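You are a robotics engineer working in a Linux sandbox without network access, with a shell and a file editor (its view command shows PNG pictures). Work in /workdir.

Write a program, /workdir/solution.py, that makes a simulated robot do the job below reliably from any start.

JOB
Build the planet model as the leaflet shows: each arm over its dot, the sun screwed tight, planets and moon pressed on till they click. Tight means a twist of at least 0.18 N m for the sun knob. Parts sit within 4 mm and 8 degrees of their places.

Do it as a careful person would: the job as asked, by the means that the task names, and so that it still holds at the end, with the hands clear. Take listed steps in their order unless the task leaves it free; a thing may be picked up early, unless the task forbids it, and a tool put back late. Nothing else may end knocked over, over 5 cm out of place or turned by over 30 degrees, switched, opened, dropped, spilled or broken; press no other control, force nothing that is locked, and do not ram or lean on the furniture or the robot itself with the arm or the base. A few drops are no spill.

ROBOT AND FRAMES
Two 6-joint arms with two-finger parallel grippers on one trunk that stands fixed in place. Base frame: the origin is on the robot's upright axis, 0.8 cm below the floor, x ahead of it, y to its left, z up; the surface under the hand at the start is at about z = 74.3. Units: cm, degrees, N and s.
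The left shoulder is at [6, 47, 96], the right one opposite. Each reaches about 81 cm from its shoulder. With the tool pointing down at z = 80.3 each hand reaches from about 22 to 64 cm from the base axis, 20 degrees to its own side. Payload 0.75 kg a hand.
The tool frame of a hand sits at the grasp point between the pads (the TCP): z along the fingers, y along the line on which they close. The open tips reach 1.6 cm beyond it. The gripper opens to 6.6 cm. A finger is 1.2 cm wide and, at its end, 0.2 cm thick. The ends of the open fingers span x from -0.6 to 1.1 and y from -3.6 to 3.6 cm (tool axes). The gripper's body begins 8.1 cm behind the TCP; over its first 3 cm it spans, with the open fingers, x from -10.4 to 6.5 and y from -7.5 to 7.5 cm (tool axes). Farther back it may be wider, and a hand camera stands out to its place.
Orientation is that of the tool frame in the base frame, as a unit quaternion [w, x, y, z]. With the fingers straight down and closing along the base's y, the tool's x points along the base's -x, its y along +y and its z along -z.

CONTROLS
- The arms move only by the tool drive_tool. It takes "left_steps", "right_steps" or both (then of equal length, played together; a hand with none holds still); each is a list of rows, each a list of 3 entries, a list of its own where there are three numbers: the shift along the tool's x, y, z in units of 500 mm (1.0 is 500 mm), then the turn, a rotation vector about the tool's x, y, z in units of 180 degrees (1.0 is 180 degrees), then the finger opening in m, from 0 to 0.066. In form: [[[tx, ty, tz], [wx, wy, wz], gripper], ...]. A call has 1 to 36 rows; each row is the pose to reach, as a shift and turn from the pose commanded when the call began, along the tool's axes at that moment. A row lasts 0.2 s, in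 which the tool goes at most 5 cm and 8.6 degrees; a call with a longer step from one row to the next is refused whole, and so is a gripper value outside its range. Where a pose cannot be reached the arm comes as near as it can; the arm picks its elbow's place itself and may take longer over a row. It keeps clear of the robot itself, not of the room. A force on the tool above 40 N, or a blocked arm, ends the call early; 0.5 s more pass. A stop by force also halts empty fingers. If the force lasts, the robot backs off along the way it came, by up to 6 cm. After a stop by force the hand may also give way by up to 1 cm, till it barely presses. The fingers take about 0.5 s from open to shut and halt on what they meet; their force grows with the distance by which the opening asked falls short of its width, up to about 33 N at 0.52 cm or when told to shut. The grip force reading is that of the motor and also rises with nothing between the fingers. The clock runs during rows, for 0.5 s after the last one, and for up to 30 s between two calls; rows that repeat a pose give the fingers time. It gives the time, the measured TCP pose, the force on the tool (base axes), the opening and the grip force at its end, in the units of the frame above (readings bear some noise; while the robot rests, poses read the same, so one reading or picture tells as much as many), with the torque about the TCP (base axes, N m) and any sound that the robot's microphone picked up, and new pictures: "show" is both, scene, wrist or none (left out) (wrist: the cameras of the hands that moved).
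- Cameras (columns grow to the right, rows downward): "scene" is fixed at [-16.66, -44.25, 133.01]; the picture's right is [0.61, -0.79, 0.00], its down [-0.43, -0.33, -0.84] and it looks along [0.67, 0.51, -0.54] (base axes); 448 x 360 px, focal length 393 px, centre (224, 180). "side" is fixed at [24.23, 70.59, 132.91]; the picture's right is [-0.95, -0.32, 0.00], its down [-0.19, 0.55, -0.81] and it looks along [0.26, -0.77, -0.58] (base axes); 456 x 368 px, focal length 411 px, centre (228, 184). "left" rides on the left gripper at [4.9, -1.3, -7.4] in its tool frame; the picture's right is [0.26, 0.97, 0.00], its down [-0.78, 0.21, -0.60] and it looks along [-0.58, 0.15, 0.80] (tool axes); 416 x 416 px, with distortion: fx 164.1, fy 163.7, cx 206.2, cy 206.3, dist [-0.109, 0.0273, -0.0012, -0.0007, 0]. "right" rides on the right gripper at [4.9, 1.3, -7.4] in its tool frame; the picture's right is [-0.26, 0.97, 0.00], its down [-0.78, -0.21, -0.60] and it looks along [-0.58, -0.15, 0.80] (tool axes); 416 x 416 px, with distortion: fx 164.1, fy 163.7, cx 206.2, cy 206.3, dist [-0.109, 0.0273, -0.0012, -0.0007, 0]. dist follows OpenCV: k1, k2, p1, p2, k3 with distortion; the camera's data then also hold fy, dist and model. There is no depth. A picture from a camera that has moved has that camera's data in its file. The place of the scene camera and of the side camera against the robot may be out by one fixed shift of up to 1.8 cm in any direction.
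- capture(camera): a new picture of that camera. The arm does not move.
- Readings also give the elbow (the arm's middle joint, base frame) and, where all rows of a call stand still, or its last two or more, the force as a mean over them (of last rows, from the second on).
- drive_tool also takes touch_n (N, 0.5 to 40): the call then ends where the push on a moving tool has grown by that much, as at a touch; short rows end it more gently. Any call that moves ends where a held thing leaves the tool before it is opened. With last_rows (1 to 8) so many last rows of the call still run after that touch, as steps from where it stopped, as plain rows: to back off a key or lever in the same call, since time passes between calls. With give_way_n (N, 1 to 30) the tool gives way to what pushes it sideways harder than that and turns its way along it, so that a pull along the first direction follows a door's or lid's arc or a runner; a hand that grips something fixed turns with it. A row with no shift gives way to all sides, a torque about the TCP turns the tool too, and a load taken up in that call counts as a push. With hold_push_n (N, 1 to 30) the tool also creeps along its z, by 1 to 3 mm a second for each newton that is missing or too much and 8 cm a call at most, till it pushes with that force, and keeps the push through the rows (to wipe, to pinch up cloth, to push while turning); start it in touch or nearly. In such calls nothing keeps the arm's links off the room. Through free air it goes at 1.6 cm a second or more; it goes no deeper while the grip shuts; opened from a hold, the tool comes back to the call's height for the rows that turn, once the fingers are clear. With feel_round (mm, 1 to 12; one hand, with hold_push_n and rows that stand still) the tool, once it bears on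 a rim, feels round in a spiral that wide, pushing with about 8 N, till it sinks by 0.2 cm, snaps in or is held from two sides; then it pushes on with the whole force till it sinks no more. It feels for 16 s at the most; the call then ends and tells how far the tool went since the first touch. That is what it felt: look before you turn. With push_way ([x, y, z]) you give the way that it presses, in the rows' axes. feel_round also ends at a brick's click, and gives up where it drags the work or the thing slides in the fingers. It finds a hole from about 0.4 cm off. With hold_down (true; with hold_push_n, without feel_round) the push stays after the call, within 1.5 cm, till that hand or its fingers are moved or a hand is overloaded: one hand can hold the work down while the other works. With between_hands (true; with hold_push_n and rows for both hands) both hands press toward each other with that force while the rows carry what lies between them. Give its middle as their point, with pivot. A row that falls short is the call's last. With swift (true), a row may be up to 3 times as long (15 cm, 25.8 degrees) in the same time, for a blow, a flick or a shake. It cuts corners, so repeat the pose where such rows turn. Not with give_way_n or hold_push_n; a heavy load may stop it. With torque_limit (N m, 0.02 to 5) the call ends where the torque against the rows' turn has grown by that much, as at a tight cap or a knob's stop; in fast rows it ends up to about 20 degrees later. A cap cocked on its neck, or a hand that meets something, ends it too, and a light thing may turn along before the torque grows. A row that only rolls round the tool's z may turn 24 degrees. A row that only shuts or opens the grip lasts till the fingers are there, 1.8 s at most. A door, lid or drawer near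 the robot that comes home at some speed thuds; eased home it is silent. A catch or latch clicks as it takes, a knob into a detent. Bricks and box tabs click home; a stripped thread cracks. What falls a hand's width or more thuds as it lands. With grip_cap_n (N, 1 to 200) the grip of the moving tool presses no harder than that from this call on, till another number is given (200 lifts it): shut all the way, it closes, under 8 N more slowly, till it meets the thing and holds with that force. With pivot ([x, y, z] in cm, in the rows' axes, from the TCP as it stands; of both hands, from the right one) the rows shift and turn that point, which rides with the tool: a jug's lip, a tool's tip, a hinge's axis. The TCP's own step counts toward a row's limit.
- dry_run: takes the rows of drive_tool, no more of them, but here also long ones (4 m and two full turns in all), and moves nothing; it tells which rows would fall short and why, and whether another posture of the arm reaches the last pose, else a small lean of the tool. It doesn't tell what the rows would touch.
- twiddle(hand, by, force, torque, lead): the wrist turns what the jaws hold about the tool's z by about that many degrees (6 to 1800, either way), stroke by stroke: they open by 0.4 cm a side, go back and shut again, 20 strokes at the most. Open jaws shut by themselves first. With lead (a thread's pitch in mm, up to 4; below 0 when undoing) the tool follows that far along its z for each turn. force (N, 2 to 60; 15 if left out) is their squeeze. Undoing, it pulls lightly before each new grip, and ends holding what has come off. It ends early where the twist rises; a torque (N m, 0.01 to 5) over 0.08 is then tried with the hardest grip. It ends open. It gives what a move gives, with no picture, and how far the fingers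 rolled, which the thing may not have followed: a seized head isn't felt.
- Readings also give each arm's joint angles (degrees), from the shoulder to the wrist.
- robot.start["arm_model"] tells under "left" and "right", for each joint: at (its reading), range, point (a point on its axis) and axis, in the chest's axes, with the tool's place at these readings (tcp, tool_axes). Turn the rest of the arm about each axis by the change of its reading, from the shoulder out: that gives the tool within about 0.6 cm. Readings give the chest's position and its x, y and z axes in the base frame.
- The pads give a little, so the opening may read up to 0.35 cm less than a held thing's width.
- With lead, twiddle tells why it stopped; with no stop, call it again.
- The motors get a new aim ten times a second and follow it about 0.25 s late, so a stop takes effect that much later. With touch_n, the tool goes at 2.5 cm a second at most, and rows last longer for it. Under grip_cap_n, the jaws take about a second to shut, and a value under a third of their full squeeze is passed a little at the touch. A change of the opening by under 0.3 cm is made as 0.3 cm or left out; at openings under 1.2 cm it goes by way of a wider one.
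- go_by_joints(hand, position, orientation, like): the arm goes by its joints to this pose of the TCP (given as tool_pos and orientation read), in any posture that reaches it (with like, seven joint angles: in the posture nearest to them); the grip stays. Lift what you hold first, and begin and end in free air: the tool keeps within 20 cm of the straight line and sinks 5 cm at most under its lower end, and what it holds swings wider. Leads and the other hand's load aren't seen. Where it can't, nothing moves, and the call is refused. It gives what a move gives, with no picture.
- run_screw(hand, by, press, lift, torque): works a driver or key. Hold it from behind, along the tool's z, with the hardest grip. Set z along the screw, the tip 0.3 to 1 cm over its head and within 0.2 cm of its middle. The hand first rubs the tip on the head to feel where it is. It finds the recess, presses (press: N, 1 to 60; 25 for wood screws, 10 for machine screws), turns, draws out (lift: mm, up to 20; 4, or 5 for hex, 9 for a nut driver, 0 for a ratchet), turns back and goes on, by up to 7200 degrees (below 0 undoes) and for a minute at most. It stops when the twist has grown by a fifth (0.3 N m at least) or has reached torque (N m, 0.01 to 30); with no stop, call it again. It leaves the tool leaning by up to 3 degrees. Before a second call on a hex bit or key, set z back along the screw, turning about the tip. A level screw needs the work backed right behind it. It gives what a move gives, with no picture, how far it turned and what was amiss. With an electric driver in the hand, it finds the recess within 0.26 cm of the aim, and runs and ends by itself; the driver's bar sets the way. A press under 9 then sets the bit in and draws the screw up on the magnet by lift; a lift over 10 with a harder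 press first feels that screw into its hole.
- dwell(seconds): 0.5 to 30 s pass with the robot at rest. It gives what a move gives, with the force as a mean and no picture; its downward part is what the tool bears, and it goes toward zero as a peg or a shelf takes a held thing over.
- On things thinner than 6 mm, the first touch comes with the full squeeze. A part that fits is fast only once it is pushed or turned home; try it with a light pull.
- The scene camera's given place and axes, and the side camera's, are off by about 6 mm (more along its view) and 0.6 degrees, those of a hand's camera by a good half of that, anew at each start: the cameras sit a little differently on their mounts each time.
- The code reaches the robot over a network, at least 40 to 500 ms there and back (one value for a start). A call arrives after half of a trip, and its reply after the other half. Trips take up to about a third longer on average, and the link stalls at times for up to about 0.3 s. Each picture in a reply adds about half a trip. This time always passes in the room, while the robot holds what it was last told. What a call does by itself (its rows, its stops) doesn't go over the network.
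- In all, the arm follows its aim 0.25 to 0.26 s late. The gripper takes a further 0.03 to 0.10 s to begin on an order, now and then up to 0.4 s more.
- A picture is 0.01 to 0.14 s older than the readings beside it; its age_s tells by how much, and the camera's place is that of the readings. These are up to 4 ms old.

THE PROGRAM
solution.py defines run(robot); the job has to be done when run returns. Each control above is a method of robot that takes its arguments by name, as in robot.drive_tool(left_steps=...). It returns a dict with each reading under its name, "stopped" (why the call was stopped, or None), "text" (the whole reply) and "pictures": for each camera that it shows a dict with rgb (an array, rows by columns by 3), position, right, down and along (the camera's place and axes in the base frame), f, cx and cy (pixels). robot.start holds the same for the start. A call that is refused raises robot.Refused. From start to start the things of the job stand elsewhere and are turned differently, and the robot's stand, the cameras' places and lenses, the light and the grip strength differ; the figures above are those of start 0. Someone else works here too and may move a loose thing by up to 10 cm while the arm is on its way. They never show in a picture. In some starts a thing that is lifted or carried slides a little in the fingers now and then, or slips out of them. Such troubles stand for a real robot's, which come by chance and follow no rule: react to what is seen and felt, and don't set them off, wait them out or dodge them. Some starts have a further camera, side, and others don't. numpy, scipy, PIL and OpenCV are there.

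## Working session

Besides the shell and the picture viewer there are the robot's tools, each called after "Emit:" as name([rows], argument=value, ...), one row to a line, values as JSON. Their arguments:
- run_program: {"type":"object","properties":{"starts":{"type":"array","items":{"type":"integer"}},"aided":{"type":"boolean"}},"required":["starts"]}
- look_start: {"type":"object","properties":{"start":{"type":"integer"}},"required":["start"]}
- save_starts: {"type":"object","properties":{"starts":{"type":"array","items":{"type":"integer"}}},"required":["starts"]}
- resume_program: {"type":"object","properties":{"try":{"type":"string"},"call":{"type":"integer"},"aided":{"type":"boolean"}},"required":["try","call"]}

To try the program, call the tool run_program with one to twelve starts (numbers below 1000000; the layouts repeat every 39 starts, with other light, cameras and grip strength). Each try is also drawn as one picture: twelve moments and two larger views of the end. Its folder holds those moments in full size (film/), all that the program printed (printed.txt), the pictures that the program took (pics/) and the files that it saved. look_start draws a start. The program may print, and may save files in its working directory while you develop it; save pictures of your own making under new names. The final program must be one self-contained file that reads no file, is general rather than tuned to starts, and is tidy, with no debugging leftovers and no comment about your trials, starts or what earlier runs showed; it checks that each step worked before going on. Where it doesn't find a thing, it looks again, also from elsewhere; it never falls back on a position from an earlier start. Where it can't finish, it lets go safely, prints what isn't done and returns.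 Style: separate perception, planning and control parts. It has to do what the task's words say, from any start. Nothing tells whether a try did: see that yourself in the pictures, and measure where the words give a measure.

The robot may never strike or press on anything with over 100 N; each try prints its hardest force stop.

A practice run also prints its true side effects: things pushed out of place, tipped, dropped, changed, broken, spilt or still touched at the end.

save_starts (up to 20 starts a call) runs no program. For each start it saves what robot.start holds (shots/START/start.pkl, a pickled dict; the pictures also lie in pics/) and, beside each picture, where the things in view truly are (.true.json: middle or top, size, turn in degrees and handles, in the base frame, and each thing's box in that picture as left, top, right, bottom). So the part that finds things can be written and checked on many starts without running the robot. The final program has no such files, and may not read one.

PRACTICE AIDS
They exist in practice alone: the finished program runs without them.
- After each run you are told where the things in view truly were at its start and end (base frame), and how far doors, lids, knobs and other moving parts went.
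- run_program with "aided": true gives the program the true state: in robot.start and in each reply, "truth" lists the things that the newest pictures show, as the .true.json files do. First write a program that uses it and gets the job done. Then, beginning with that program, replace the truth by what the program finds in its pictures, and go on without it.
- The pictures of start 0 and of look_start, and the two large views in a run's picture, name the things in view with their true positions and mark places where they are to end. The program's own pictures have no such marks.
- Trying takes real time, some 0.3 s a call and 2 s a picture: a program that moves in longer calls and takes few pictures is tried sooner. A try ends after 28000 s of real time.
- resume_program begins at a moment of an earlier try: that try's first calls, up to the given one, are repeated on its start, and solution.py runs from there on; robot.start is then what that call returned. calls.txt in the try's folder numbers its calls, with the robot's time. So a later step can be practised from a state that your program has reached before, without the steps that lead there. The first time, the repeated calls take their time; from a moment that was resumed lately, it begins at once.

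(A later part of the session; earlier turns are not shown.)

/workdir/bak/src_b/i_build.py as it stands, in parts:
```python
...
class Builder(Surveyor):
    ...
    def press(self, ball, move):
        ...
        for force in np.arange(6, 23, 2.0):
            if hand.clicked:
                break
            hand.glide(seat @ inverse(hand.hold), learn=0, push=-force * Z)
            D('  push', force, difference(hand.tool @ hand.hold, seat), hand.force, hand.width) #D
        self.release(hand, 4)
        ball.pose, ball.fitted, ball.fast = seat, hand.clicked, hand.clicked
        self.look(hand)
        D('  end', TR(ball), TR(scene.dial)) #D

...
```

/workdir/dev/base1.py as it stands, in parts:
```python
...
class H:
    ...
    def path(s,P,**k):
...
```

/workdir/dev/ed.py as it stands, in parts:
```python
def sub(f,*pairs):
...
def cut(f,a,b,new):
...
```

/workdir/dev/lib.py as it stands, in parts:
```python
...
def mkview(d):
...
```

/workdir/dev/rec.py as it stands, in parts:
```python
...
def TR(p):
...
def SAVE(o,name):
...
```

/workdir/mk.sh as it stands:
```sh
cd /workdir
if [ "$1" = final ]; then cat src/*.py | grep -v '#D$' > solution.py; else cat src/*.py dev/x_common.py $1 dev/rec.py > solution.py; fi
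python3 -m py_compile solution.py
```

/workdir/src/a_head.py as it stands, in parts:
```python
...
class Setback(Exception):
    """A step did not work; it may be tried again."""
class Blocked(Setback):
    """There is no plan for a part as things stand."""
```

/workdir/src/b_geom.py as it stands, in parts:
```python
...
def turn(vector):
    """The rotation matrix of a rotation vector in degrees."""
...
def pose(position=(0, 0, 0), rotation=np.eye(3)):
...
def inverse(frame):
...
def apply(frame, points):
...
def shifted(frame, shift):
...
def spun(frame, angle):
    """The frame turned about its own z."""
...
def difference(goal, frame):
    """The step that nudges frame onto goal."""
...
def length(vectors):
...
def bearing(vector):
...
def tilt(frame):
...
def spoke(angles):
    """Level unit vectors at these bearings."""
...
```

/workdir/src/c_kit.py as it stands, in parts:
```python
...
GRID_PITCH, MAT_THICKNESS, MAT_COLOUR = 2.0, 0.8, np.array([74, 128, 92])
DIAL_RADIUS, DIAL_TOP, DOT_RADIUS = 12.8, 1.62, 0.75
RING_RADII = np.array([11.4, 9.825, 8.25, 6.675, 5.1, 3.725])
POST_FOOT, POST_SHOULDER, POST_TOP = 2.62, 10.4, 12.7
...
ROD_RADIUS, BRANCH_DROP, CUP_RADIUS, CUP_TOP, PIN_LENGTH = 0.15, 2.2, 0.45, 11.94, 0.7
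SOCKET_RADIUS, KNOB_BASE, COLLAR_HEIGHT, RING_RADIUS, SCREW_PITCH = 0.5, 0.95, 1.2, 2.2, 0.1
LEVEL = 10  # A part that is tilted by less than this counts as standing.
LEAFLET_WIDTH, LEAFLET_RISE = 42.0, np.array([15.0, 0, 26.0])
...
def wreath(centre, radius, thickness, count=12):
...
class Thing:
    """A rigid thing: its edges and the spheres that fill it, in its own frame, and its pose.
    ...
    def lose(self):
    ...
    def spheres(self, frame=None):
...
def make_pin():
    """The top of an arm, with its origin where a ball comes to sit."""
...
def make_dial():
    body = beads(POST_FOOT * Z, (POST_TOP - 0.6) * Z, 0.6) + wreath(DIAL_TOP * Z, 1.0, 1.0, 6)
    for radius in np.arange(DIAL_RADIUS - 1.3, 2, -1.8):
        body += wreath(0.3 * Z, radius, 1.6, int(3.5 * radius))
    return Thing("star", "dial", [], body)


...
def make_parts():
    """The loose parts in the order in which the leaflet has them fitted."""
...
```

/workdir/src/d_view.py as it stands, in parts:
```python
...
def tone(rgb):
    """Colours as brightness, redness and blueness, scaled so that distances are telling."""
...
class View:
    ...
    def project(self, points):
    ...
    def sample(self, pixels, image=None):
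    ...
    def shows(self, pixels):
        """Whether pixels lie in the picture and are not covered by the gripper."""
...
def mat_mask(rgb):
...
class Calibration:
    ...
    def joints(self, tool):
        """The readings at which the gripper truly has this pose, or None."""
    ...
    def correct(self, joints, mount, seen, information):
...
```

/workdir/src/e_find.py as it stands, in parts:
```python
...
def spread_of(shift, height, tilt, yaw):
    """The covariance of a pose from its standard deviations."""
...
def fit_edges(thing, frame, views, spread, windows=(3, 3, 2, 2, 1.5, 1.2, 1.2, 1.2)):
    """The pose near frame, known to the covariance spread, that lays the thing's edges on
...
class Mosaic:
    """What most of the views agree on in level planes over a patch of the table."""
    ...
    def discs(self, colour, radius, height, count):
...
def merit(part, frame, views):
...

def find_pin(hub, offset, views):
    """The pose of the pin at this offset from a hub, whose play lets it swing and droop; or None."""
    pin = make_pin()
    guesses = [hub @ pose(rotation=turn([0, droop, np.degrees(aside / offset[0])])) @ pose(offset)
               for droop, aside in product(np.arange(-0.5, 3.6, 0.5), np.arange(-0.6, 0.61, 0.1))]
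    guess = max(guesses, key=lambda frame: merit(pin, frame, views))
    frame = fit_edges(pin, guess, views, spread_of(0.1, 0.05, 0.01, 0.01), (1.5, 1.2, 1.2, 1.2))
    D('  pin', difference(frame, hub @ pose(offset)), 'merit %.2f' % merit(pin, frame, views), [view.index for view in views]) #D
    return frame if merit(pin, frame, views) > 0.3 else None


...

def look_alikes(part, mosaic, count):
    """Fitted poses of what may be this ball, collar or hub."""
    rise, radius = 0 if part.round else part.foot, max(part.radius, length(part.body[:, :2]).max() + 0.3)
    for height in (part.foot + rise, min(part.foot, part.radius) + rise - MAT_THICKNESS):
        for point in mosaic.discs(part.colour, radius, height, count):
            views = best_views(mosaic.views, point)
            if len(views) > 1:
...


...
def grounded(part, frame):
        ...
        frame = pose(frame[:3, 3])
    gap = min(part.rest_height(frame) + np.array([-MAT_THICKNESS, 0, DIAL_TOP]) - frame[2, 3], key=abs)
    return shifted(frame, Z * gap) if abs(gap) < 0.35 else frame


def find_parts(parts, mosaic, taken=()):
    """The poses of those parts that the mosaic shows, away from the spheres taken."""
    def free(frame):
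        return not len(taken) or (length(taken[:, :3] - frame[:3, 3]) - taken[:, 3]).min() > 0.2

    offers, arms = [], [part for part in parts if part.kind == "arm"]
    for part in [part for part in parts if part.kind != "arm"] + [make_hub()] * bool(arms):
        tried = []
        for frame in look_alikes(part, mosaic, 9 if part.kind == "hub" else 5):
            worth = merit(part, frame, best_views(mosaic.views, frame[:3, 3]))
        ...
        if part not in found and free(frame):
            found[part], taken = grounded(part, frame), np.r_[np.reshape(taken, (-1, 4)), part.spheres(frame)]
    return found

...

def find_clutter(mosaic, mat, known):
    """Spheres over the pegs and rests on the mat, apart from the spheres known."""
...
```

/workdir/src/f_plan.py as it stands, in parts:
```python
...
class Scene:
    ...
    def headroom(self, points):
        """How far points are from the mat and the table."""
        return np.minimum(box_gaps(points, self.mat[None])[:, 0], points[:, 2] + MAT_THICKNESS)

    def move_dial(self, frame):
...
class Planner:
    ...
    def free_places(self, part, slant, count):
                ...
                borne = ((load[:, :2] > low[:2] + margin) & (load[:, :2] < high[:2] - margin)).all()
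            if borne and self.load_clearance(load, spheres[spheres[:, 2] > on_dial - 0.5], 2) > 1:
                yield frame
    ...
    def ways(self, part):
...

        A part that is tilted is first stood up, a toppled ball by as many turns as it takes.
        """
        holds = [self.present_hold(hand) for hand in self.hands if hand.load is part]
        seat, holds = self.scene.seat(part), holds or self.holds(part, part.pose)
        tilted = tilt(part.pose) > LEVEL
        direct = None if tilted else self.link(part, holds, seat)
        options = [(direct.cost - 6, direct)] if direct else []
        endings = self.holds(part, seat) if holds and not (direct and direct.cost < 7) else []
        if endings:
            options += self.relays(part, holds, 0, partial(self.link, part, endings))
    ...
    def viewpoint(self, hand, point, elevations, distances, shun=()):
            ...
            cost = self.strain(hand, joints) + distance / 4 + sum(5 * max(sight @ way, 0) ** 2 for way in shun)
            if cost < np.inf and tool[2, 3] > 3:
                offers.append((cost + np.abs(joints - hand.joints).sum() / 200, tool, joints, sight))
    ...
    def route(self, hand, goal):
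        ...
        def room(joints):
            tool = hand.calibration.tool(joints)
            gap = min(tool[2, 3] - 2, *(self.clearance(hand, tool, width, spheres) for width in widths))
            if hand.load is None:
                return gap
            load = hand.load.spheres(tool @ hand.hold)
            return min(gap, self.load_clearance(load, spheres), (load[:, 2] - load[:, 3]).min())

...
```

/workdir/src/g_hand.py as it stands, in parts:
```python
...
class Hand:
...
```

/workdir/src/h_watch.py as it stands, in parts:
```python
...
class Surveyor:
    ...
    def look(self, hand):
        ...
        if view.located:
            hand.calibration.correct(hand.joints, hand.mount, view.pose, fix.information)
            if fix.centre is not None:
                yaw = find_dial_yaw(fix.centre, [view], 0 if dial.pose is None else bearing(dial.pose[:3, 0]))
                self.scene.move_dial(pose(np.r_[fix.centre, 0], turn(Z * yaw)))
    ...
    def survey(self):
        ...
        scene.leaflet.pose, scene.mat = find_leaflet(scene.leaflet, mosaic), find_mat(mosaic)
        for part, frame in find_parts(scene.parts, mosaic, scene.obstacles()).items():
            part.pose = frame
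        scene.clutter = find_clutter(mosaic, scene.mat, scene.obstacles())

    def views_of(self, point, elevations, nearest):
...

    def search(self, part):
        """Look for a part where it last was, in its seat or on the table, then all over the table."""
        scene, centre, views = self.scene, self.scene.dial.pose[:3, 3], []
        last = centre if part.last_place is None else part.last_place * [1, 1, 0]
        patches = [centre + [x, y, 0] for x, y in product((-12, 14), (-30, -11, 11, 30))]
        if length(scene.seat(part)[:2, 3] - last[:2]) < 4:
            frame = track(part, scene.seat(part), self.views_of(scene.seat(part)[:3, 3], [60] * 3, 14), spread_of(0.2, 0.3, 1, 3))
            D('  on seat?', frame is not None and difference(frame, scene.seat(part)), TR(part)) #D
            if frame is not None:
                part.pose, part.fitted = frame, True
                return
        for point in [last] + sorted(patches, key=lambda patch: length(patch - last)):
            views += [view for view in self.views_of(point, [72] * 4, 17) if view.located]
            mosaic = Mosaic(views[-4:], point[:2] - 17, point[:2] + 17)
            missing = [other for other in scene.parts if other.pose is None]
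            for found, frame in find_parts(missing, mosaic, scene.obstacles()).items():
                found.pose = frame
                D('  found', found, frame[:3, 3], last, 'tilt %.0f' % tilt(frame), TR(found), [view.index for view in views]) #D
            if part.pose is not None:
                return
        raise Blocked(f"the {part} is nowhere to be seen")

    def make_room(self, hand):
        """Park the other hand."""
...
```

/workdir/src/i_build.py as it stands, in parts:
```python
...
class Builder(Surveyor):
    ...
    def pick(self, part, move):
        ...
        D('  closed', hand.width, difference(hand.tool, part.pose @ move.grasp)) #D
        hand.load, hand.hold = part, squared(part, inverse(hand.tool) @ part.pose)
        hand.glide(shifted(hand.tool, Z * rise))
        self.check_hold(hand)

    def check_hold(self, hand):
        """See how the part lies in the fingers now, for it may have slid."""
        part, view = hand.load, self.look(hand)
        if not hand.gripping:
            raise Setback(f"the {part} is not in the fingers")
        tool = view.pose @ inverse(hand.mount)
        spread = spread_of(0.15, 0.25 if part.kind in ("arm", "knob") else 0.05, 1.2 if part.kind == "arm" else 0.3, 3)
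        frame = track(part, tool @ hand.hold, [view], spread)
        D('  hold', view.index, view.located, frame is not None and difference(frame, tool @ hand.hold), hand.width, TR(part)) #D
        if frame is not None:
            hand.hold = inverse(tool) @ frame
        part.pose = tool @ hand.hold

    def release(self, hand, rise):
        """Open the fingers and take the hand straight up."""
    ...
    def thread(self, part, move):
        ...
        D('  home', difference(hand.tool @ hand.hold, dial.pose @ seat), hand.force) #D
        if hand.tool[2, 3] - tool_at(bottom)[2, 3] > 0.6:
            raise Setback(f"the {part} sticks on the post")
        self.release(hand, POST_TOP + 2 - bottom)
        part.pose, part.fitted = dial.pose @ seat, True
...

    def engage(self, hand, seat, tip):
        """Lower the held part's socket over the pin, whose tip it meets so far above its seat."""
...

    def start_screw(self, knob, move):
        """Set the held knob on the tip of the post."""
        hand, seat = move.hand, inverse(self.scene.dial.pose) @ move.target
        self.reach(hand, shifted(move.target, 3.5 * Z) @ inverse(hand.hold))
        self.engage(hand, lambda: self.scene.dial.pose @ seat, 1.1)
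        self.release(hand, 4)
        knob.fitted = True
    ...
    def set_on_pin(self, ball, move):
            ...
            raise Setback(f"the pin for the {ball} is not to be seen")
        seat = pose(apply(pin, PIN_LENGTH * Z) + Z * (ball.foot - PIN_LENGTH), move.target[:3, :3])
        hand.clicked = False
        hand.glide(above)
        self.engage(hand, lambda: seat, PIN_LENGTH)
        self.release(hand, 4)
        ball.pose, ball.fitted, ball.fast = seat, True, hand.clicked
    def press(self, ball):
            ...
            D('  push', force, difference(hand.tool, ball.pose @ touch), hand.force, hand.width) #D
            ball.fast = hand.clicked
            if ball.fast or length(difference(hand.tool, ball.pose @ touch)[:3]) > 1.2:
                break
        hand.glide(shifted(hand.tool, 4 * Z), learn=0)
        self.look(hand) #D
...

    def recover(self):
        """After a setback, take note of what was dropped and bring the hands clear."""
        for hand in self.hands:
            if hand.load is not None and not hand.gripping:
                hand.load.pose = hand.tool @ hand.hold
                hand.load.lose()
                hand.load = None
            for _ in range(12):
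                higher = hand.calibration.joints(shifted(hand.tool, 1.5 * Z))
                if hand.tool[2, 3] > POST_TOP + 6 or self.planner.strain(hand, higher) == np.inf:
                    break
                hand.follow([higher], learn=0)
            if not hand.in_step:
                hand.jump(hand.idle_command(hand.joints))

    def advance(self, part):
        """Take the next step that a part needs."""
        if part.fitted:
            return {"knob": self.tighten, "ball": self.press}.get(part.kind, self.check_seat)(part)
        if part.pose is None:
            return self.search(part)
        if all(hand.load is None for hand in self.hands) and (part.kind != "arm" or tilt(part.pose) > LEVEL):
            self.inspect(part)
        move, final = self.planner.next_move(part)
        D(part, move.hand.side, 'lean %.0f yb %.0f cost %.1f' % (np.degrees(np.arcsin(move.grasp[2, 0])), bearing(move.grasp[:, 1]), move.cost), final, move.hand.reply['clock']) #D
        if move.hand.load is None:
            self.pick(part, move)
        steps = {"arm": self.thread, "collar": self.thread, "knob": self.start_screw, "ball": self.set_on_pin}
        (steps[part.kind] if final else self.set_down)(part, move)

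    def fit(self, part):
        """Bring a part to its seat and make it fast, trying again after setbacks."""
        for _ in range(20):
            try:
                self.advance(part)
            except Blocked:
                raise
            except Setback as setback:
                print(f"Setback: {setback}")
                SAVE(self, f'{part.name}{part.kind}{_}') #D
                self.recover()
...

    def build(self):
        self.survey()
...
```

```bash
cd /workdir; cp -r src bak/src_c; cat dev/ed.py; cat > /tmp/e.py <<'E'
import sys;sys.path.insert(0,'/workdir/dev')
from ed import *
sub('c_kit','''    for radius in np.arange(DIAL_RADIUS - 1.3, 2, -1.8):
        body += wreath(0.3 * Z, radius, 1.6, int(3.5 * radius))
    return Thing("star", "dial", [], body)''','''    return Thing("star", "dial", [], body + wreath(0.6 * Z, DIAL_RADIUS - 0.4, 0.7, 90))''')
sub('f_plan','''        """How far points are from the mat and the table."""
        return np.minimum(box_gaps(points, self.mat[None])[:, 0], points[:, 2] + MAT_THICKNESS)
''','''        """How far points are from the table, the mat and the dial's plate."""
        beyond = np.c_[length(points[:, :2] - self.dial.pose[:2, 3]) - DIAL_RADIUS, points[:, 2] - DIAL_TOP]
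        return np.min([points[:, 2] + MAT_THICKNESS, box_gaps(points, self.mat[None])[:, 0],
                       length(np.maximum(beyond, 0))], 0)
''','''            if borne and self.load_clearance(load, spheres[spheres[:, 2] > on_dial - 0.5], 2) > 1:''',
'''            if borne and self.load_clearance(load, spheres[spheres[:, 2] > 2 * on_dial - 1], 2) > 1:''',
'''(load[:, 2] - load[:, 3]).min())''','''(self.scene.headroom(load[:, :3]) - load[:, 3]).min())''',
'''            gap = min(tool[2, 3] - 2, *(self.clearance(hand, tool, width, spheres) for width in widths))
''','''            gap = min(self.scene.headroom(tool[None, :3, 3])[0] - 2,
                      *(self.clearance(hand, tool, width, spheres) for width in widths))
''','''if cost < np.inf and tool[2, 3] > 3:''','''if cost < np.inf and self.scene.headroom(tool[None, :3, 3])[0] > 3:''',
'''        A part that is tilted is first stood up, a toppled ball by as many turns as it takes.
        """
        holds = [self.present_hold(hand) for hand in self.hands if hand.load is part]
        seat, holds = self.scene.seat(part), holds or self.holds(part, part.pose)
''','''        A part that is tilted is first stood up, a toppled ball by as many turns as it takes.
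        One that is still held after a setback may have shifted, and is better gripped anew.
        """
        held = [self.present_hold(hand) for hand in self.hands if hand.load is part]
        seat, holds = self.scene.seat(part), held or self.holds(part, part.pose)
''','''        options = [(direct.cost - 6, direct)] if direct else []
        endings = self.holds(part, seat) if holds and not (direct and direct.cost < 7) else []
''','''        options = [(direct.cost + (100 if held else -6), direct)] if direct else []
        endings = self.holds(part, seat) if holds and not (options and options[0][0] < 1) else []
''')
sub('e_find','''def find_pin(hub, offset, views):
    """The pose of the pin at this offset from a hub, whose play lets it swing and droop; or None."""
    pin = make_pin()
    guesses = [hub @ pose(rotation=turn([0, droop, np.degrees(aside / offset[0])])) @ pose(offset)
               for droop, aside in product(np.arange(-0.5, 3.6, 0.5), np.arange(-0.6, 0.61, 0.1))]
    guess = max(guesses, key=lambda frame: merit(pin, frame, views))
    frame = fit_edges(pin, guess, views, spread_of(0.1, 0.05, 0.01, 0.01), (1.5, 1.2, 1.2, 1.2))
''','''def track_load(part, frame, view):
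    """The pose of a held part that was at frame, but may have slid down in the fingers."""
    spread = spread_of(0.05, 0.05, 1.0 if part.kind == "arm" else 0.3, 1.5)
    fits = [fit_edges(part, shifted(frame, -Z * slide), [view], spread, (2.5, 2, 2, 1.5, 1.2, 1.2))
            for slide in (0, 0.3, 0.55)]
    return max(fits, key=lambda fitted: merit(part, fitted, [view]) - 0.15 * length(difference(fitted, frame)[:3]))


def find_pin(hub, offset, views):
    """The pose of the pin at this offset from a hub, whose play lets it swing; or None."""
    pin = make_pin()
    guesses = [spun(hub, np.degrees(aside / offset[0])) @ pose(offset + X * outward)
               for outward, aside in product((-0.08, 0, 0.08), np.arange(-0.7, 0.71, 0.07))]
    guess = max(guesses, key=lambda frame: merit(pin, frame, views))
    frame = fit_edges(pin, guess, views, spread_of(0.1, 0.005, 0.01, 0.01), (1.5, 1.2, 1.2, 1.2))
''','''def look_alikes(part, mosaic, count):
    """Fitted poses of what may be this ball, collar or hub."""
    rise, radius = 0 if part.round else part.foot, max(part.radius, length(part.body[:, :2]).max() + 0.3)
    for height in (part.foot + rise, min(part.foot, part.radius) + rise - MAT_THICKNESS):
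        for point in mosaic.discs(part.colour, radius, height, count):
''','''def look_alikes(part, mosaic, grounds):
    """Fitted poses of what may be this ball, collar or hub, on grounds of these heights."""
    rise, radius = 0 if part.round else part.foot, max(part.radius, length(part.body[:, :2]).max() + 0.3)
    for ground in grounds:
        height = ground + rise + (min(part.foot, part.radius) if ground else part.foot)
        for point in mosaic.discs(part.colour, radius, height, 9 if part.kind == "hub" else 5):
''','''def find_parts(parts, mosaic, taken=()):
    """The poses of those parts that the mosaic shows, away from the spheres taken."""
    def free(frame):
        return not len(taken) or (length(taken[:, :3] - frame[:3, 3]) - taken[:, 3]).min() > 0.2

''','''def find_parts(scene, mosaic, grounds):
    """The poses of those of the scene's missing parts that the mosaic shows."""
    def free(frame):
        return min(*scene.headroom(frame[None, :3, 3]), *(length(taken[:, :3] - frame[:3, 3]) - taken[:, 3])) > 0.25

    parts, taken = [part for part in scene.parts if part.pose is None], scene.obstacles()
''','''look_alikes(part, mosaic, 9 if part.kind == "hub" else 5):''','''look_alikes(part, mosaic, grounds):''',
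'''np.r_[np.reshape(taken, (-1, 4)), part.spheres(frame)]''','''np.r_[taken, part.spheres(frame)]''',
'''np.array([-MAT_THICKNESS, 0, DIAL_TOP])''','''GROUNDS''')
cut('e_find','def find_clutter',None,'''def find_clutter(scene, mosaic):
    """Spheres over the pegs and rests on the mat, apart from the things known."""
    layer, known = mosaic.layer(0.4) - tone(MAT_COLOUR), scene.obstacles()
    inside = ((mosaic.points > scene.mat[0] + 1) & (mosaic.points < scene.mat[1] - 1))[..., :2].all(-1)
    inside &= length(mosaic.points - scene.dial.pose[:3, 3]) > DIAL_RADIUS
    points = mosaic.points[(layer[..., 1] > 0.4) & (layer[..., 0] > 0.1) & (layer[..., 0] < 3) & inside]
    low = known[known[:, 2] < 3]
    apart = (cdist(points[:, :2], low[:, :2]) - low[:, 3]).min(1) > 0.2
    return np.c_[points[apart] + 0.25 * Z, np.full(apart.sum(), 0.25)]


def weeded(clutter, view):
    """The clutter without the spheres through which a view shows the bare mat."""
    bare = cv2.erode(mat_mask(view.rgb).astype(np.uint8) & view.clear, np.ones((3, 3)))
    near = length(clutter[:, :3] - view.position) < 20
    return clutter[~(near & (view.sample(view.project(clutter[:, :3]), bare) > 0))]
''')
sub('c_kit','''RING_RADII =''','''GROUNDS = np.array([0, -MAT_THICKNESS, DIAL_TOP])  # The mat, the table and the dial.
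RING_RADII =''')
sub('h_watch','''find_parts(scene.parts, mosaic, scene.obstacles()).items():
            part.pose = frame
        scene.clutter = find_clutter(mosaic, scene.mat, scene.obstacles())
''','''find_parts(scene, mosaic, GROUNDS[:2]).items():
            part.pose = frame
        scene.clutter = find_clutter(scene, mosaic)
        for part in scene.parts:
            if part.pose is None:
                self.search(part)
''','''            hand.calibration.correct(hand.joints, hand.mount, view.pose, fix.information)
''','''            hand.calibration.correct(hand.joints, hand.mount, view.pose, fix.information)
            self.scene.clutter = weeded(self.scene.clutter, view)
''')
cut('h_watch','    def search','    def make_room','''    def search(self, part):
        """Look for a part where it last was, in its seat or on the table, then all over the table."""
        scene, seat, last = self.scene, self.scene.seat, part.last_place
        spots = [scene.dial.pose[:2, 3] + shift for shift in product((12, -12), (-30, 30, -11, 11))]
        if last is not None:
            spots = sorted(spots + [last[:2]], key=lambda spot: length(spot - last[:2]))
            if last[2] > POST_FOOT and length(seat(part)[:2, 3] - last[:2]) < 4:
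                views = self.views_of(seat(part)[:3, 3], [60] * 3, 14)
                part.pose = track(part, seat(part), views, spread_of(0.2, 0.3, 1, 3))
                part.fitted = part.pose is not None
                D('  on seat?', part.fitted and difference(part.pose, seat(part)), TR(part)) #D
        while spots and part.pose is None:
            spot = spots.pop(0)
            views = [view for view in self.views_of(np.r_[spot, DIAL_TOP], [72] * 4, 16) if view.located]
            found = find_parts(scene, Mosaic(views, spot - 17, spot + 17), GROUNDS) if views else {}
            for missing, frame in found.items():
                missing.pose = frame
                D('  found', missing, frame[:3, 3], last, 'tilt %.0f' % tilt(frame), TR(missing), [view.index for view in views]) #D

''')
cut('i_build','    def check_hold','    def release','''    def check_hold(self, hand):
        """See how the part lies in the fingers now, for it may have slid."""
        part, view = hand.load, self.look(hand)
        if not hand.gripping:
            raise Setback(f"the {part} is not in the fingers")
        tool = view.pose @ inverse(hand.mount)
        part.pose = track_load(part, tool @ hand.hold, view)
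        D('  hold', view.index, view.located, difference(part.pose, tool @ hand.hold), hand.width, TR(part)) #D
        hand.hold = inverse(tool) @ part.pose

''')
sub('i_build','''        if hand.tool[2, 3] - tool_at(bottom)[2, 3] > 0.6:
            raise Setback(f"the {part} sticks on the post")
''','''        miss = difference(hand.tool, tool_at(bottom))
        if length(miss[:2]) > 0.55 or not -0.55 < miss[2] < 0.8:
            raise Setback(f"the {part} does not come to rest on the post")
''')
cut('i_build','    def engage','    def start_screw','''    def engage(self, hand, rest):
        """Lower the held part's socket over its pin, to the pose rest() at which it is borne."""
        def tool_at(height, offset=0):
            return shifted(rest(), Z * height + offset) @ inverse(hand.hold)

        def borne():
            D('  in', difference(hand.tool @ hand.hold, rest()), hand.force) #D
            miss = difference(hand.tool @ hand.hold, rest())
            return length(miss[:2]) < 0.33 and abs(miss[2]) < 0.24

        for offset in np.c_[[0, 0, 0.12, 0.12]] * spoke(self.planner.random.uniform(0, 360) + np.arange(4) * 180):
            hand.settle(tool_at(1.1), 0.15)
            self.check_hold(hand)
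            above = hand.dipped(hand.posture(tool_at(0.55, offset)), -0.35)
            hand.settle(hand.calibration.tool(above), 0.06, 16)
            D('  hover', difference(hand.tool @ hand.hold, rest())) #D
            hand.follow([hand.dipped(hand.joints, difference(hand.tool, tool_at(0))[2])], learn=0)
            D('  dip', difference(hand.tool @ hand.hold, rest()), hand.force) #D
            hand.glide(tool_at(0.05, offset), learn=0, push=-3 * Z)
            if borne():
                hand.glide(tool_at(-0.1, offset), learn=0, push=-4 * Z)
            if borne() or hand.clicked:
                return
        raise Setback(f"the {hand.load} does not go over its pin")

''')
sub('i_build','''        hand, seat = move.hand, inverse(self.scene.dial.pose) @ move.target
        self.reach(hand, shifted(move.target, 3.5 * Z) @ inverse(hand.hold))
        self.engage(hand, lambda: self.scene.dial.pose @ seat, 1.1)
''','''        hand, seat = move.hand, inverse(self.scene.dial.pose) @ move.target
        self.reach(hand, shifted(move.target, 3.5 * Z) @ inverse(hand.hold))
        self.engage(hand, lambda: shifted(self.scene.dial.pose @ seat, Z * THREAD_LENGTH))
''','''        seat = pose(apply(pin, PIN_LENGTH * Z) + Z * (ball.foot - PIN_LENGTH), move.target[:3, :3])
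        hand.clicked = False
        hand.glide(above)
        self.engage(hand, lambda: seat, PIN_LENGTH)
''','''        seat = pose(pin[:3, 3] + Z * ball.foot, move.target[:3, :3])
        hand.glide(above)
        self.engage(hand, lambda: shifted(seat, Z * CLICK_TRAVEL))
''','''        hand.load, hand.hold = part, squared(part, inverse(hand.tool) @ part.pose)
''','''        hand.load, hand.hold, hand.clicked = part, squared(part, inverse(hand.tool) @ part.pose), False
''','''            ball.fast = hand.clicked
            if ball.fast or length(difference(hand.tool, ball.pose @ touch)[:3]) > 1.2:
                break
''','''            if hand.clicked:
                break
            if length(difference(hand.tool, ball.pose @ touch)[:3]) > 1.2:
                ball.lose()
                raise Setback(f"the fingertips do not meet the {ball}")
        ball.fast = hand.clicked
''')
cut('i_build','    def recover','    def build','''    def recover(self):
        """After a setback, take note of what was dropped and bring the hands clear."""
        if not all(hand.in_step for hand in self.hands):
            for hand in self.hands:  # A stop sets the commanded poses of both arms to the measured ones.
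                hand.command, hand.in_step = hand.joints, False
        for hand in self.hands:
            if hand.load is not None and not hand.gripping:
                hand.load.pose = hand.tool @ hand.hold
                hand.load.lose()
                hand.load = None
            for _ in range(12):
                higher = hand.calibration.joints(shifted(hand.tool, 1.5 * Z))
                if hand.tool[2, 3] > POST_TOP + 6 or self.planner.strain(hand, higher) == np.inf:
                    break
                hand.follow([higher], learn=0)
            if not hand.in_step:
                hand.jump(hand.idle_command(hand.joints))

    def advance(self, part):
        """Take the next step that a part needs."""
        if part.pose is None:
            self.search(part)
        if part.pose is None:
            raise Blocked(f"the {part} is nowhere to be seen")
        if part.fitted:
            return {"knob": self.tighten, "ball": self.press}.get(part.kind, self.check_seat)(part)
        if all(hand.load is None for hand in self.hands) and (part.kind != "arm" or tilt(part.pose) > LEVEL):
            self.inspect(part)
        move, final = self.planner.next_move(part)
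        D(part, move.hand.side, 'lean %.0f yb %.0f cost %.1f' % (np.degrees(np.arcsin(move.grasp[2, 0])), bearing(move.grasp[:, 1]), move.cost), final, move.hand.reply['clock']) #D
        if move.hand.load is None:
            self.pick(part, move)
        steps = {"arm": self.thread, "collar": self.thread, "knob": self.start_screw, "ball": self.set_on_pin}
        return (steps[part.kind] if final else self.set_down)(part, move)

    def fit(self, part):
        """Bring a part to its seat and make it fast, trying again after setbacks."""
        troubled = False
        for _ in range(20):
            try:
                if troubled:
                    self.recover()
                troubled = False
                if part.fast:
                    return
                self.advance(part)
            except Blocked:
                raise
            except Setback as setback:
                print(f"Setback: {setback}")
                SAVE(self, f'{part.name}{part.kind}{_}') #D
                troubled = True
        raise Blocked(f"the {part} could not be fitted")

''')
sub('c_kit','''SOCKET_RADIUS, KNOB_BASE, COLLAR_HEIGHT, RING_RADIUS, SCREW_PITCH = 0.5, 0.95, 1.2, 2.2, 0.1
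''','''SOCKET_RADIUS, CLICK_TRAVEL, RING_RADIUS = 0.5, 0.09, 2.2
KNOB_BASE, COLLAR_HEIGHT, SCREW_PITCH, THREAD_LENGTH = 0.95, 1.2, 0.1, 0.63
''')
E
python3 /tmp/e.py; cat dev/x_r.py; grep -n "find_parts\|find_clutter" dev/u*.py dev/x_*.py | cut -c1-160
```

```text
def sub(f,*pairs):
    p='/workdir/src/'+f if '/' not in f else f;s=open(p).read()
    for a,b in zip(pairs[::2],pairs[1::2]):
        assert s.count(a)==1,(s.count(a),a)
        s=s.replace(a,b)
    open(p,'w').write(s)
def cut(f,a,b,new):
    p='/workdir/src/'+f if '/' not in f else f;s=open(p).read();assert s.count(a)==1,(s.count(a),a)
    i=s.index(a);j=len(s) if b is None else s.index(b,i+1);open(p,'w').write(s[:i]+new+s[j:])

def resume(robot,path,name):
    S=LOAD(path);fresh={str(p):p for p in make_parts()}
    for p in S.scene.parts:
        for k,v in fresh[str(p)].__dict__.items():
            if k in('body','edges') or k not in p.__dict__: setattr(p,k,v)
    for h in S.hands: h.read(dict(h.reply,**robot.start))
    for p in S.scene.parts:
        if not p.fast: SAVE(S,p.name+p.kind);S.fit(p)
    return S
dev/u6.py:5:    P=make_parts();F=find_parts(P,m,np.r_[dial.spheres(),lf.spheres()]);my=bearing(o['M'][:3,0])Traceback (most recent call last):
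  File "/tmp/e.py", line 3, in <module>
    sub('c_kit','''    for radius in np.arange(DIAL_RADIUS - 1.3, 2, -1.8):
    ~~~^^^^^^^^^^^^^^^^^^^^^^^^^^^^^^^^^^^^^^^^^^^^^^^^^^^^^^^^^^^^^^^^^^^^
            body += wreath(0.3 * Z, radius, 1.6, int(3.5 * radius))
            ^^^^^^^^^^^^^^^^^^^^^^^^^^^^^^^^^^^^^^^^^^^^^^^^^^^^^^^
        return Thing("star", "dial", [], body)''','''    return Thing("star", "dial", [], body + wreath(0.6 * Z, DIAL_RADIUS - 0.4, 0.7, 90))''')
        ^^^^^^^^^^^^^^^^^^^^^^^^^^^^^^^^^^^^^^^^^^^^^^^^^^^^^^^^^^^^^^^^^^^^^^^^^^^^^^^^^^^^^^^^^^^^^^^^^^^^^^^^^^^^^^^^^^^^^^^^^^^^^^^^^^^^^^^^^
  File "/workdir/dev/ed.py", line 2, in sub
    p='/workdir/src/'+f if '/' not in f else f;s=open(p).read()
                                                 ~~~~^^^
FileNotFoundError: [Errno 2] No such file or directory: '/workdir/src/c_kit'
```

```bash
cd /workdir; sed -i "s|'/workdir/src/'+f if|'/workdir/src/'+f.removesuffix('.py')+'.py' if|" dev/ed.py; python3 /tmp/e.py; sed -i 's/^    for h in S.hands: h.read/    S.scene.dial.body=make_dial().body\n&/' dev/x_r.py; cat > dev/y5.py <<'E'
from lib import *
P={str(p):p for p in make_parts()};H=pickle.load(open('/workdir/tmp/holds.pkl','rb'));E={};hold=None
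for r,i,v,h,first in H:
    if not r.startswith('028'): continue
    w=mkview(v);p=P[v['load']];tool=v['pose']@inverse(v['mount'])
    if first: hold=h0=v['hold']
    f=track_load(p,tool@hold,w);d=difference(f,tool@hold);hold=inverse(tool)@f;D0=difference(f,tool@h0)
    E.setdefault((p.kind,first),[]).append(d)
    if length(d[:3])>.2 or length(d[3:])>3: print(r,i,p,first,d,'total',D0[:3],'m %.2f'%merit(p,f,[w]),v['truth'][str(p)]['tilt'])
for k in sorted(E): print(k,len(E[k]),np.sqrt(np.mean(np.square(E[k]),0)))
E
cd dev; python3 y5.py | sed 's/  */ /g'; cat u6.py; cat par.sh
```

```text
028_start12 51 venus arm True [ 0.02 -0.03 -0.22 -0.36 0.26 -0.03] total [ 0.02 -0.03 -0.22] m 0.89 0
028_start16 21 saturn arm False [-0.06 -0.01 -0.27 0.03 -0.27 0.08] total [-0.09 -0.02 -0.3 ] m 0.76 2
028_start18 217 earth ball True [ 0.05 0. -0.3 -0. 0. 0. ] total [ 0.05 0. -0.3 ] m 0.88 1
028_start28 86 spacer collar False [ 0.02 -0.04 -0.27 -0.01 0.02 -0.57] total [-0.01 -0.05 -0.3 ] m 0.67 0
028_start28 88 spacer collar False [ 0.01 -0.04 -0.26 0.05 0.04 -0.42] total [-0.01 -0.12 -0.54] m 0.70 0
028_start30 67 mercury arm False [ 0.07 -0.02 -0.01 -0.1 -0.59 -3.06] total [ 0.05 0.02 -0.05] m 0.82 1
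028_start30 80 spacer collar False [-0.01 -0.02 -0.31 0.03 -0.02 0.47] total [ 0.01 0.05 -0.37] m 0.60 0
028_start35 52 venus arm False [ 0.01 -0.01 -0.33 -0.39 1.52 -0.42] total [ 0.01 0. -0.36] m 0.90 2
028_start7 61 mercury arm False [-0.01 0.01 0.02 0.35 0.08 -3.26] total [0.03 0.11 0.03] m 0.48 3
('arm', False) 197 [0.01 0.01 0.04 0.22 0.32 0.4 ]
('arm', True) 71 [0.03 0.03 0.05 0.35 0.27 0.44]
('ball', False) 43 [0.03 0.02 0.01 0. 0. 0. ]
('ball', True) 25 [0.03 0.04 0.06 0. 0.01 0. ]
('collar', False) 21 [0.01 0.03 0.11 0.02 0.02 0.4 ]
('collar', True) 7 [0.03 0.02 0.02 0.02 0.03 0.37]
('knob', False) 7 [0.02 0.01 0.03 0. 0. 0. ]
('knob', True) 7 [0.02 0.02 0.02 0. 0. 0. ]
from lib import *
for n in map(int,sys.argv[1:]):
    V,o=sv(n);t0=time.time();c=o['centre'];m=Mosaic(V,c+[-30,-44],c+[36,44])
    dial=make_dial();yaw=find_dial_yaw(c,best_views(V,np.r_[c,DIAL_TOP]));dial.pose=pose(np.r_[c,0],turn(Z*yaw));lf=make_leaflet();lf.pose=find_leaflet(lf,m)
    P=make_parts();F=find_parts(P,m,np.r_[dial.spheres(),lf.spheres()]);my=bearing(o['M'][:3,0])
    txt='%d yaw %.1f:'%(n,wrap(yaw-my-o['truth']['star dial']['yaw']))
    for p in P:
        if p not in F: txt+=f' MISS({p})';continue
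        T=o['truth'][str(p)];t=true_pose(T,o['M']);e=length(t[:2,3]-F[p][:2,3])
        if e>.5: txt+=f' {e:.1f}({p})'
        txt+=' %+.0f'%(100*(F[p][2,3]-p.foot))
        if p.kind in('arm','collar') or p.name=='saturn': txt+='/%.0f'%(tilt(F[p])-T['tilt'])
        if T['tilt']>10: txt+='L'
    print(txt,'%.0fs'%(time.time()-t0))
    o['found']={str(p):f for p,f in F.items()};o['found'][str(dial)]=dial.pose;o['found'][str(lf)]=lf.pose;o['mat']=find_mat(m);pickle.dump(o,open(f'/workdir/tmp/sv{n}.pkl','wb'))
# par.sh script args... : run a dev script over its arguments on both CPUs
s=$1; shift; echo "$@" | tr ' ' '\n' | OMP_NUM_THREADS=1 OPENBLAS_NUM_THREADS=1 xargs -P2 -n1 python3 $s
```

```bash
cd /workdir; cat > /tmp/e.py <<'E'
import sys;sys.path.insert(0,'/workdir/dev')
from ed import *
cut('e_find','def track_load','def find_pin','''def track_load(part, frame, view):
    """The pose of a held part that was at frame, but may have shifted a little in the fingers."""
    spread = spread_of(0.05, 0.15 if part.kind == "knob" else 0.04, 1.0 if part.kind == "arm" else 0.3, 1.5)
    return fit_edges(part, frame, [view], spread, (2.5, 2, 2, 1.5, 1.2, 1.2))


''')
sub('/workdir/dev/u6.py','P=make_parts();F=find_parts(P,m,np.r_[dial.spheres(),lf.spheres()])','sc=Scene();sc.dial=dial;sc.leaflet=lf;sc.mat=find_mat(m);P=sc.parts;F=find_parts(sc,m,GROUNDS[:2])')
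E
python3 /tmp/e.py; sh mk.sh dev/x_0.py; cd dev; python3 y5.py | sed 's/  */ /g' | tail -8; ls ../tmp/sv*; sh par.sh u6.py 0 16 30 36; cat u9.py
```

```text
('arm', False) 197 [0.01 0.01 0.02 0.22 0.34 0.41]
('arm', True) 71 [0.03 0.03 0.03 0.38 0.27 0.44]
('ball', False) 43 [0.03 0.02 0.01 0. 0. 0. ]
('ball', True) 25 [0.03 0.04 0.01 0. 0.01 0. ]
('collar', False) 21 [0.01 0.02 0.01 0.02 0.03 0.38]
('collar', True) 7 [0.03 0.02 0.02 0.02 0.03 0.37]
('knob', False) 7 [0.01 0.01 0.08 0. 0. 0. ]
('knob', True) 7 [0.02 0.02 0.04 0. 0. 0. ]
../tmp/sv0.pkl
../tmp/sv1.pkl
../tmp/sv10.pkl
../tmp/sv14.pkl
../tmp/sv15.pkl
../tmp/sv16.pkl
../tmp/sv18.pkl
../tmp/sv2.pkl
../tmp/sv26.pkl
../tmp/sv3.pkl
../tmp/sv30.pkl
../tmp/sv35.pkl
../tmp/sv36.pkl
../tmp/sv6.pkl
0 yaw 1.3: +2/-0 +2/-0 +3/1 +3/0 +4/2 +5/2 +0/0 +0 +0 +0 0.5(mars ball) +0 +0 +0 +0/0 +0 21s
16 yaw 0.0: +2/-0 +8/-0 +1/0 +13/-0 +3/1 +4/2 MISS(spacer collar) +0 +0 +0 +0 +0 +0 +0/0 +0 22s
36 yaw 0.2: +2/-0 +8/-1 +1/0 +13/-0 +3/1 +6/3 +0/0 +0 +0 +38 +0 -80L +0 +0/0 +0 18s
30 yaw -0.1: +2/-0 +2/-0 +1/1 +13/-0 +1/0 +4/2 +0/0 +0 +0 11.7(mercury ball) -116L +0 +0 -80 +0/0 +0 20s
from lib import *
for n in map(int,sys.argv[1:]):
    sc,H,pl=true_world(n);txt='%2d'%n;t0=time.time()
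    c=sc.dial.pose[:3,3];sc.mat=np.array([c+[-19,-33,-.8],c+[14,33,0]])
    for p in sc.parts:
        if p.pose is not None: p.pose[2,3]=p.foot
    for p in sc.parts:
        txt+=' '
        for k in range(4):
            if p.pose is None: break
            try: m,fin=pl.next_move(p)
            except Blocked as e: txt+='[%s%s]'%(str(e)[3],'S'*('in its' in str(e)));break
            txt+='%s%.0f%s'%(m.hand.side[0],np.degrees(np.arcsin(m.grasp[2,0])),'c'*int(p.kind=='arm' and abs(wrap(bearing(m.grasp[:,1])-90,60))<5))
            if fin: break
            txt+='>' if m.target[2,3]-p.foot<1 else '^';p.pose=m.target
        p.pose=sc.seat(p);p.fitted=True
        if p.kind=='ball':
            try: h,t=pl.touch(p);txt+='/%s%.0f'%(h.side[0],abs(np.degrees(np.arcsin(t[2,0]))))
            except Blocked: txt+='/[T]'
    print(txt,'%.0fs'%(time.time()-t0))
```

```bash
cd /workdir/dev; (OMP_NUM_THREADS=1 nohup python3 u9.py $(seq 0 38) > ../tmp/u9.txt 2>&1 &) ; sleep 1
```

```text
(no output)
```

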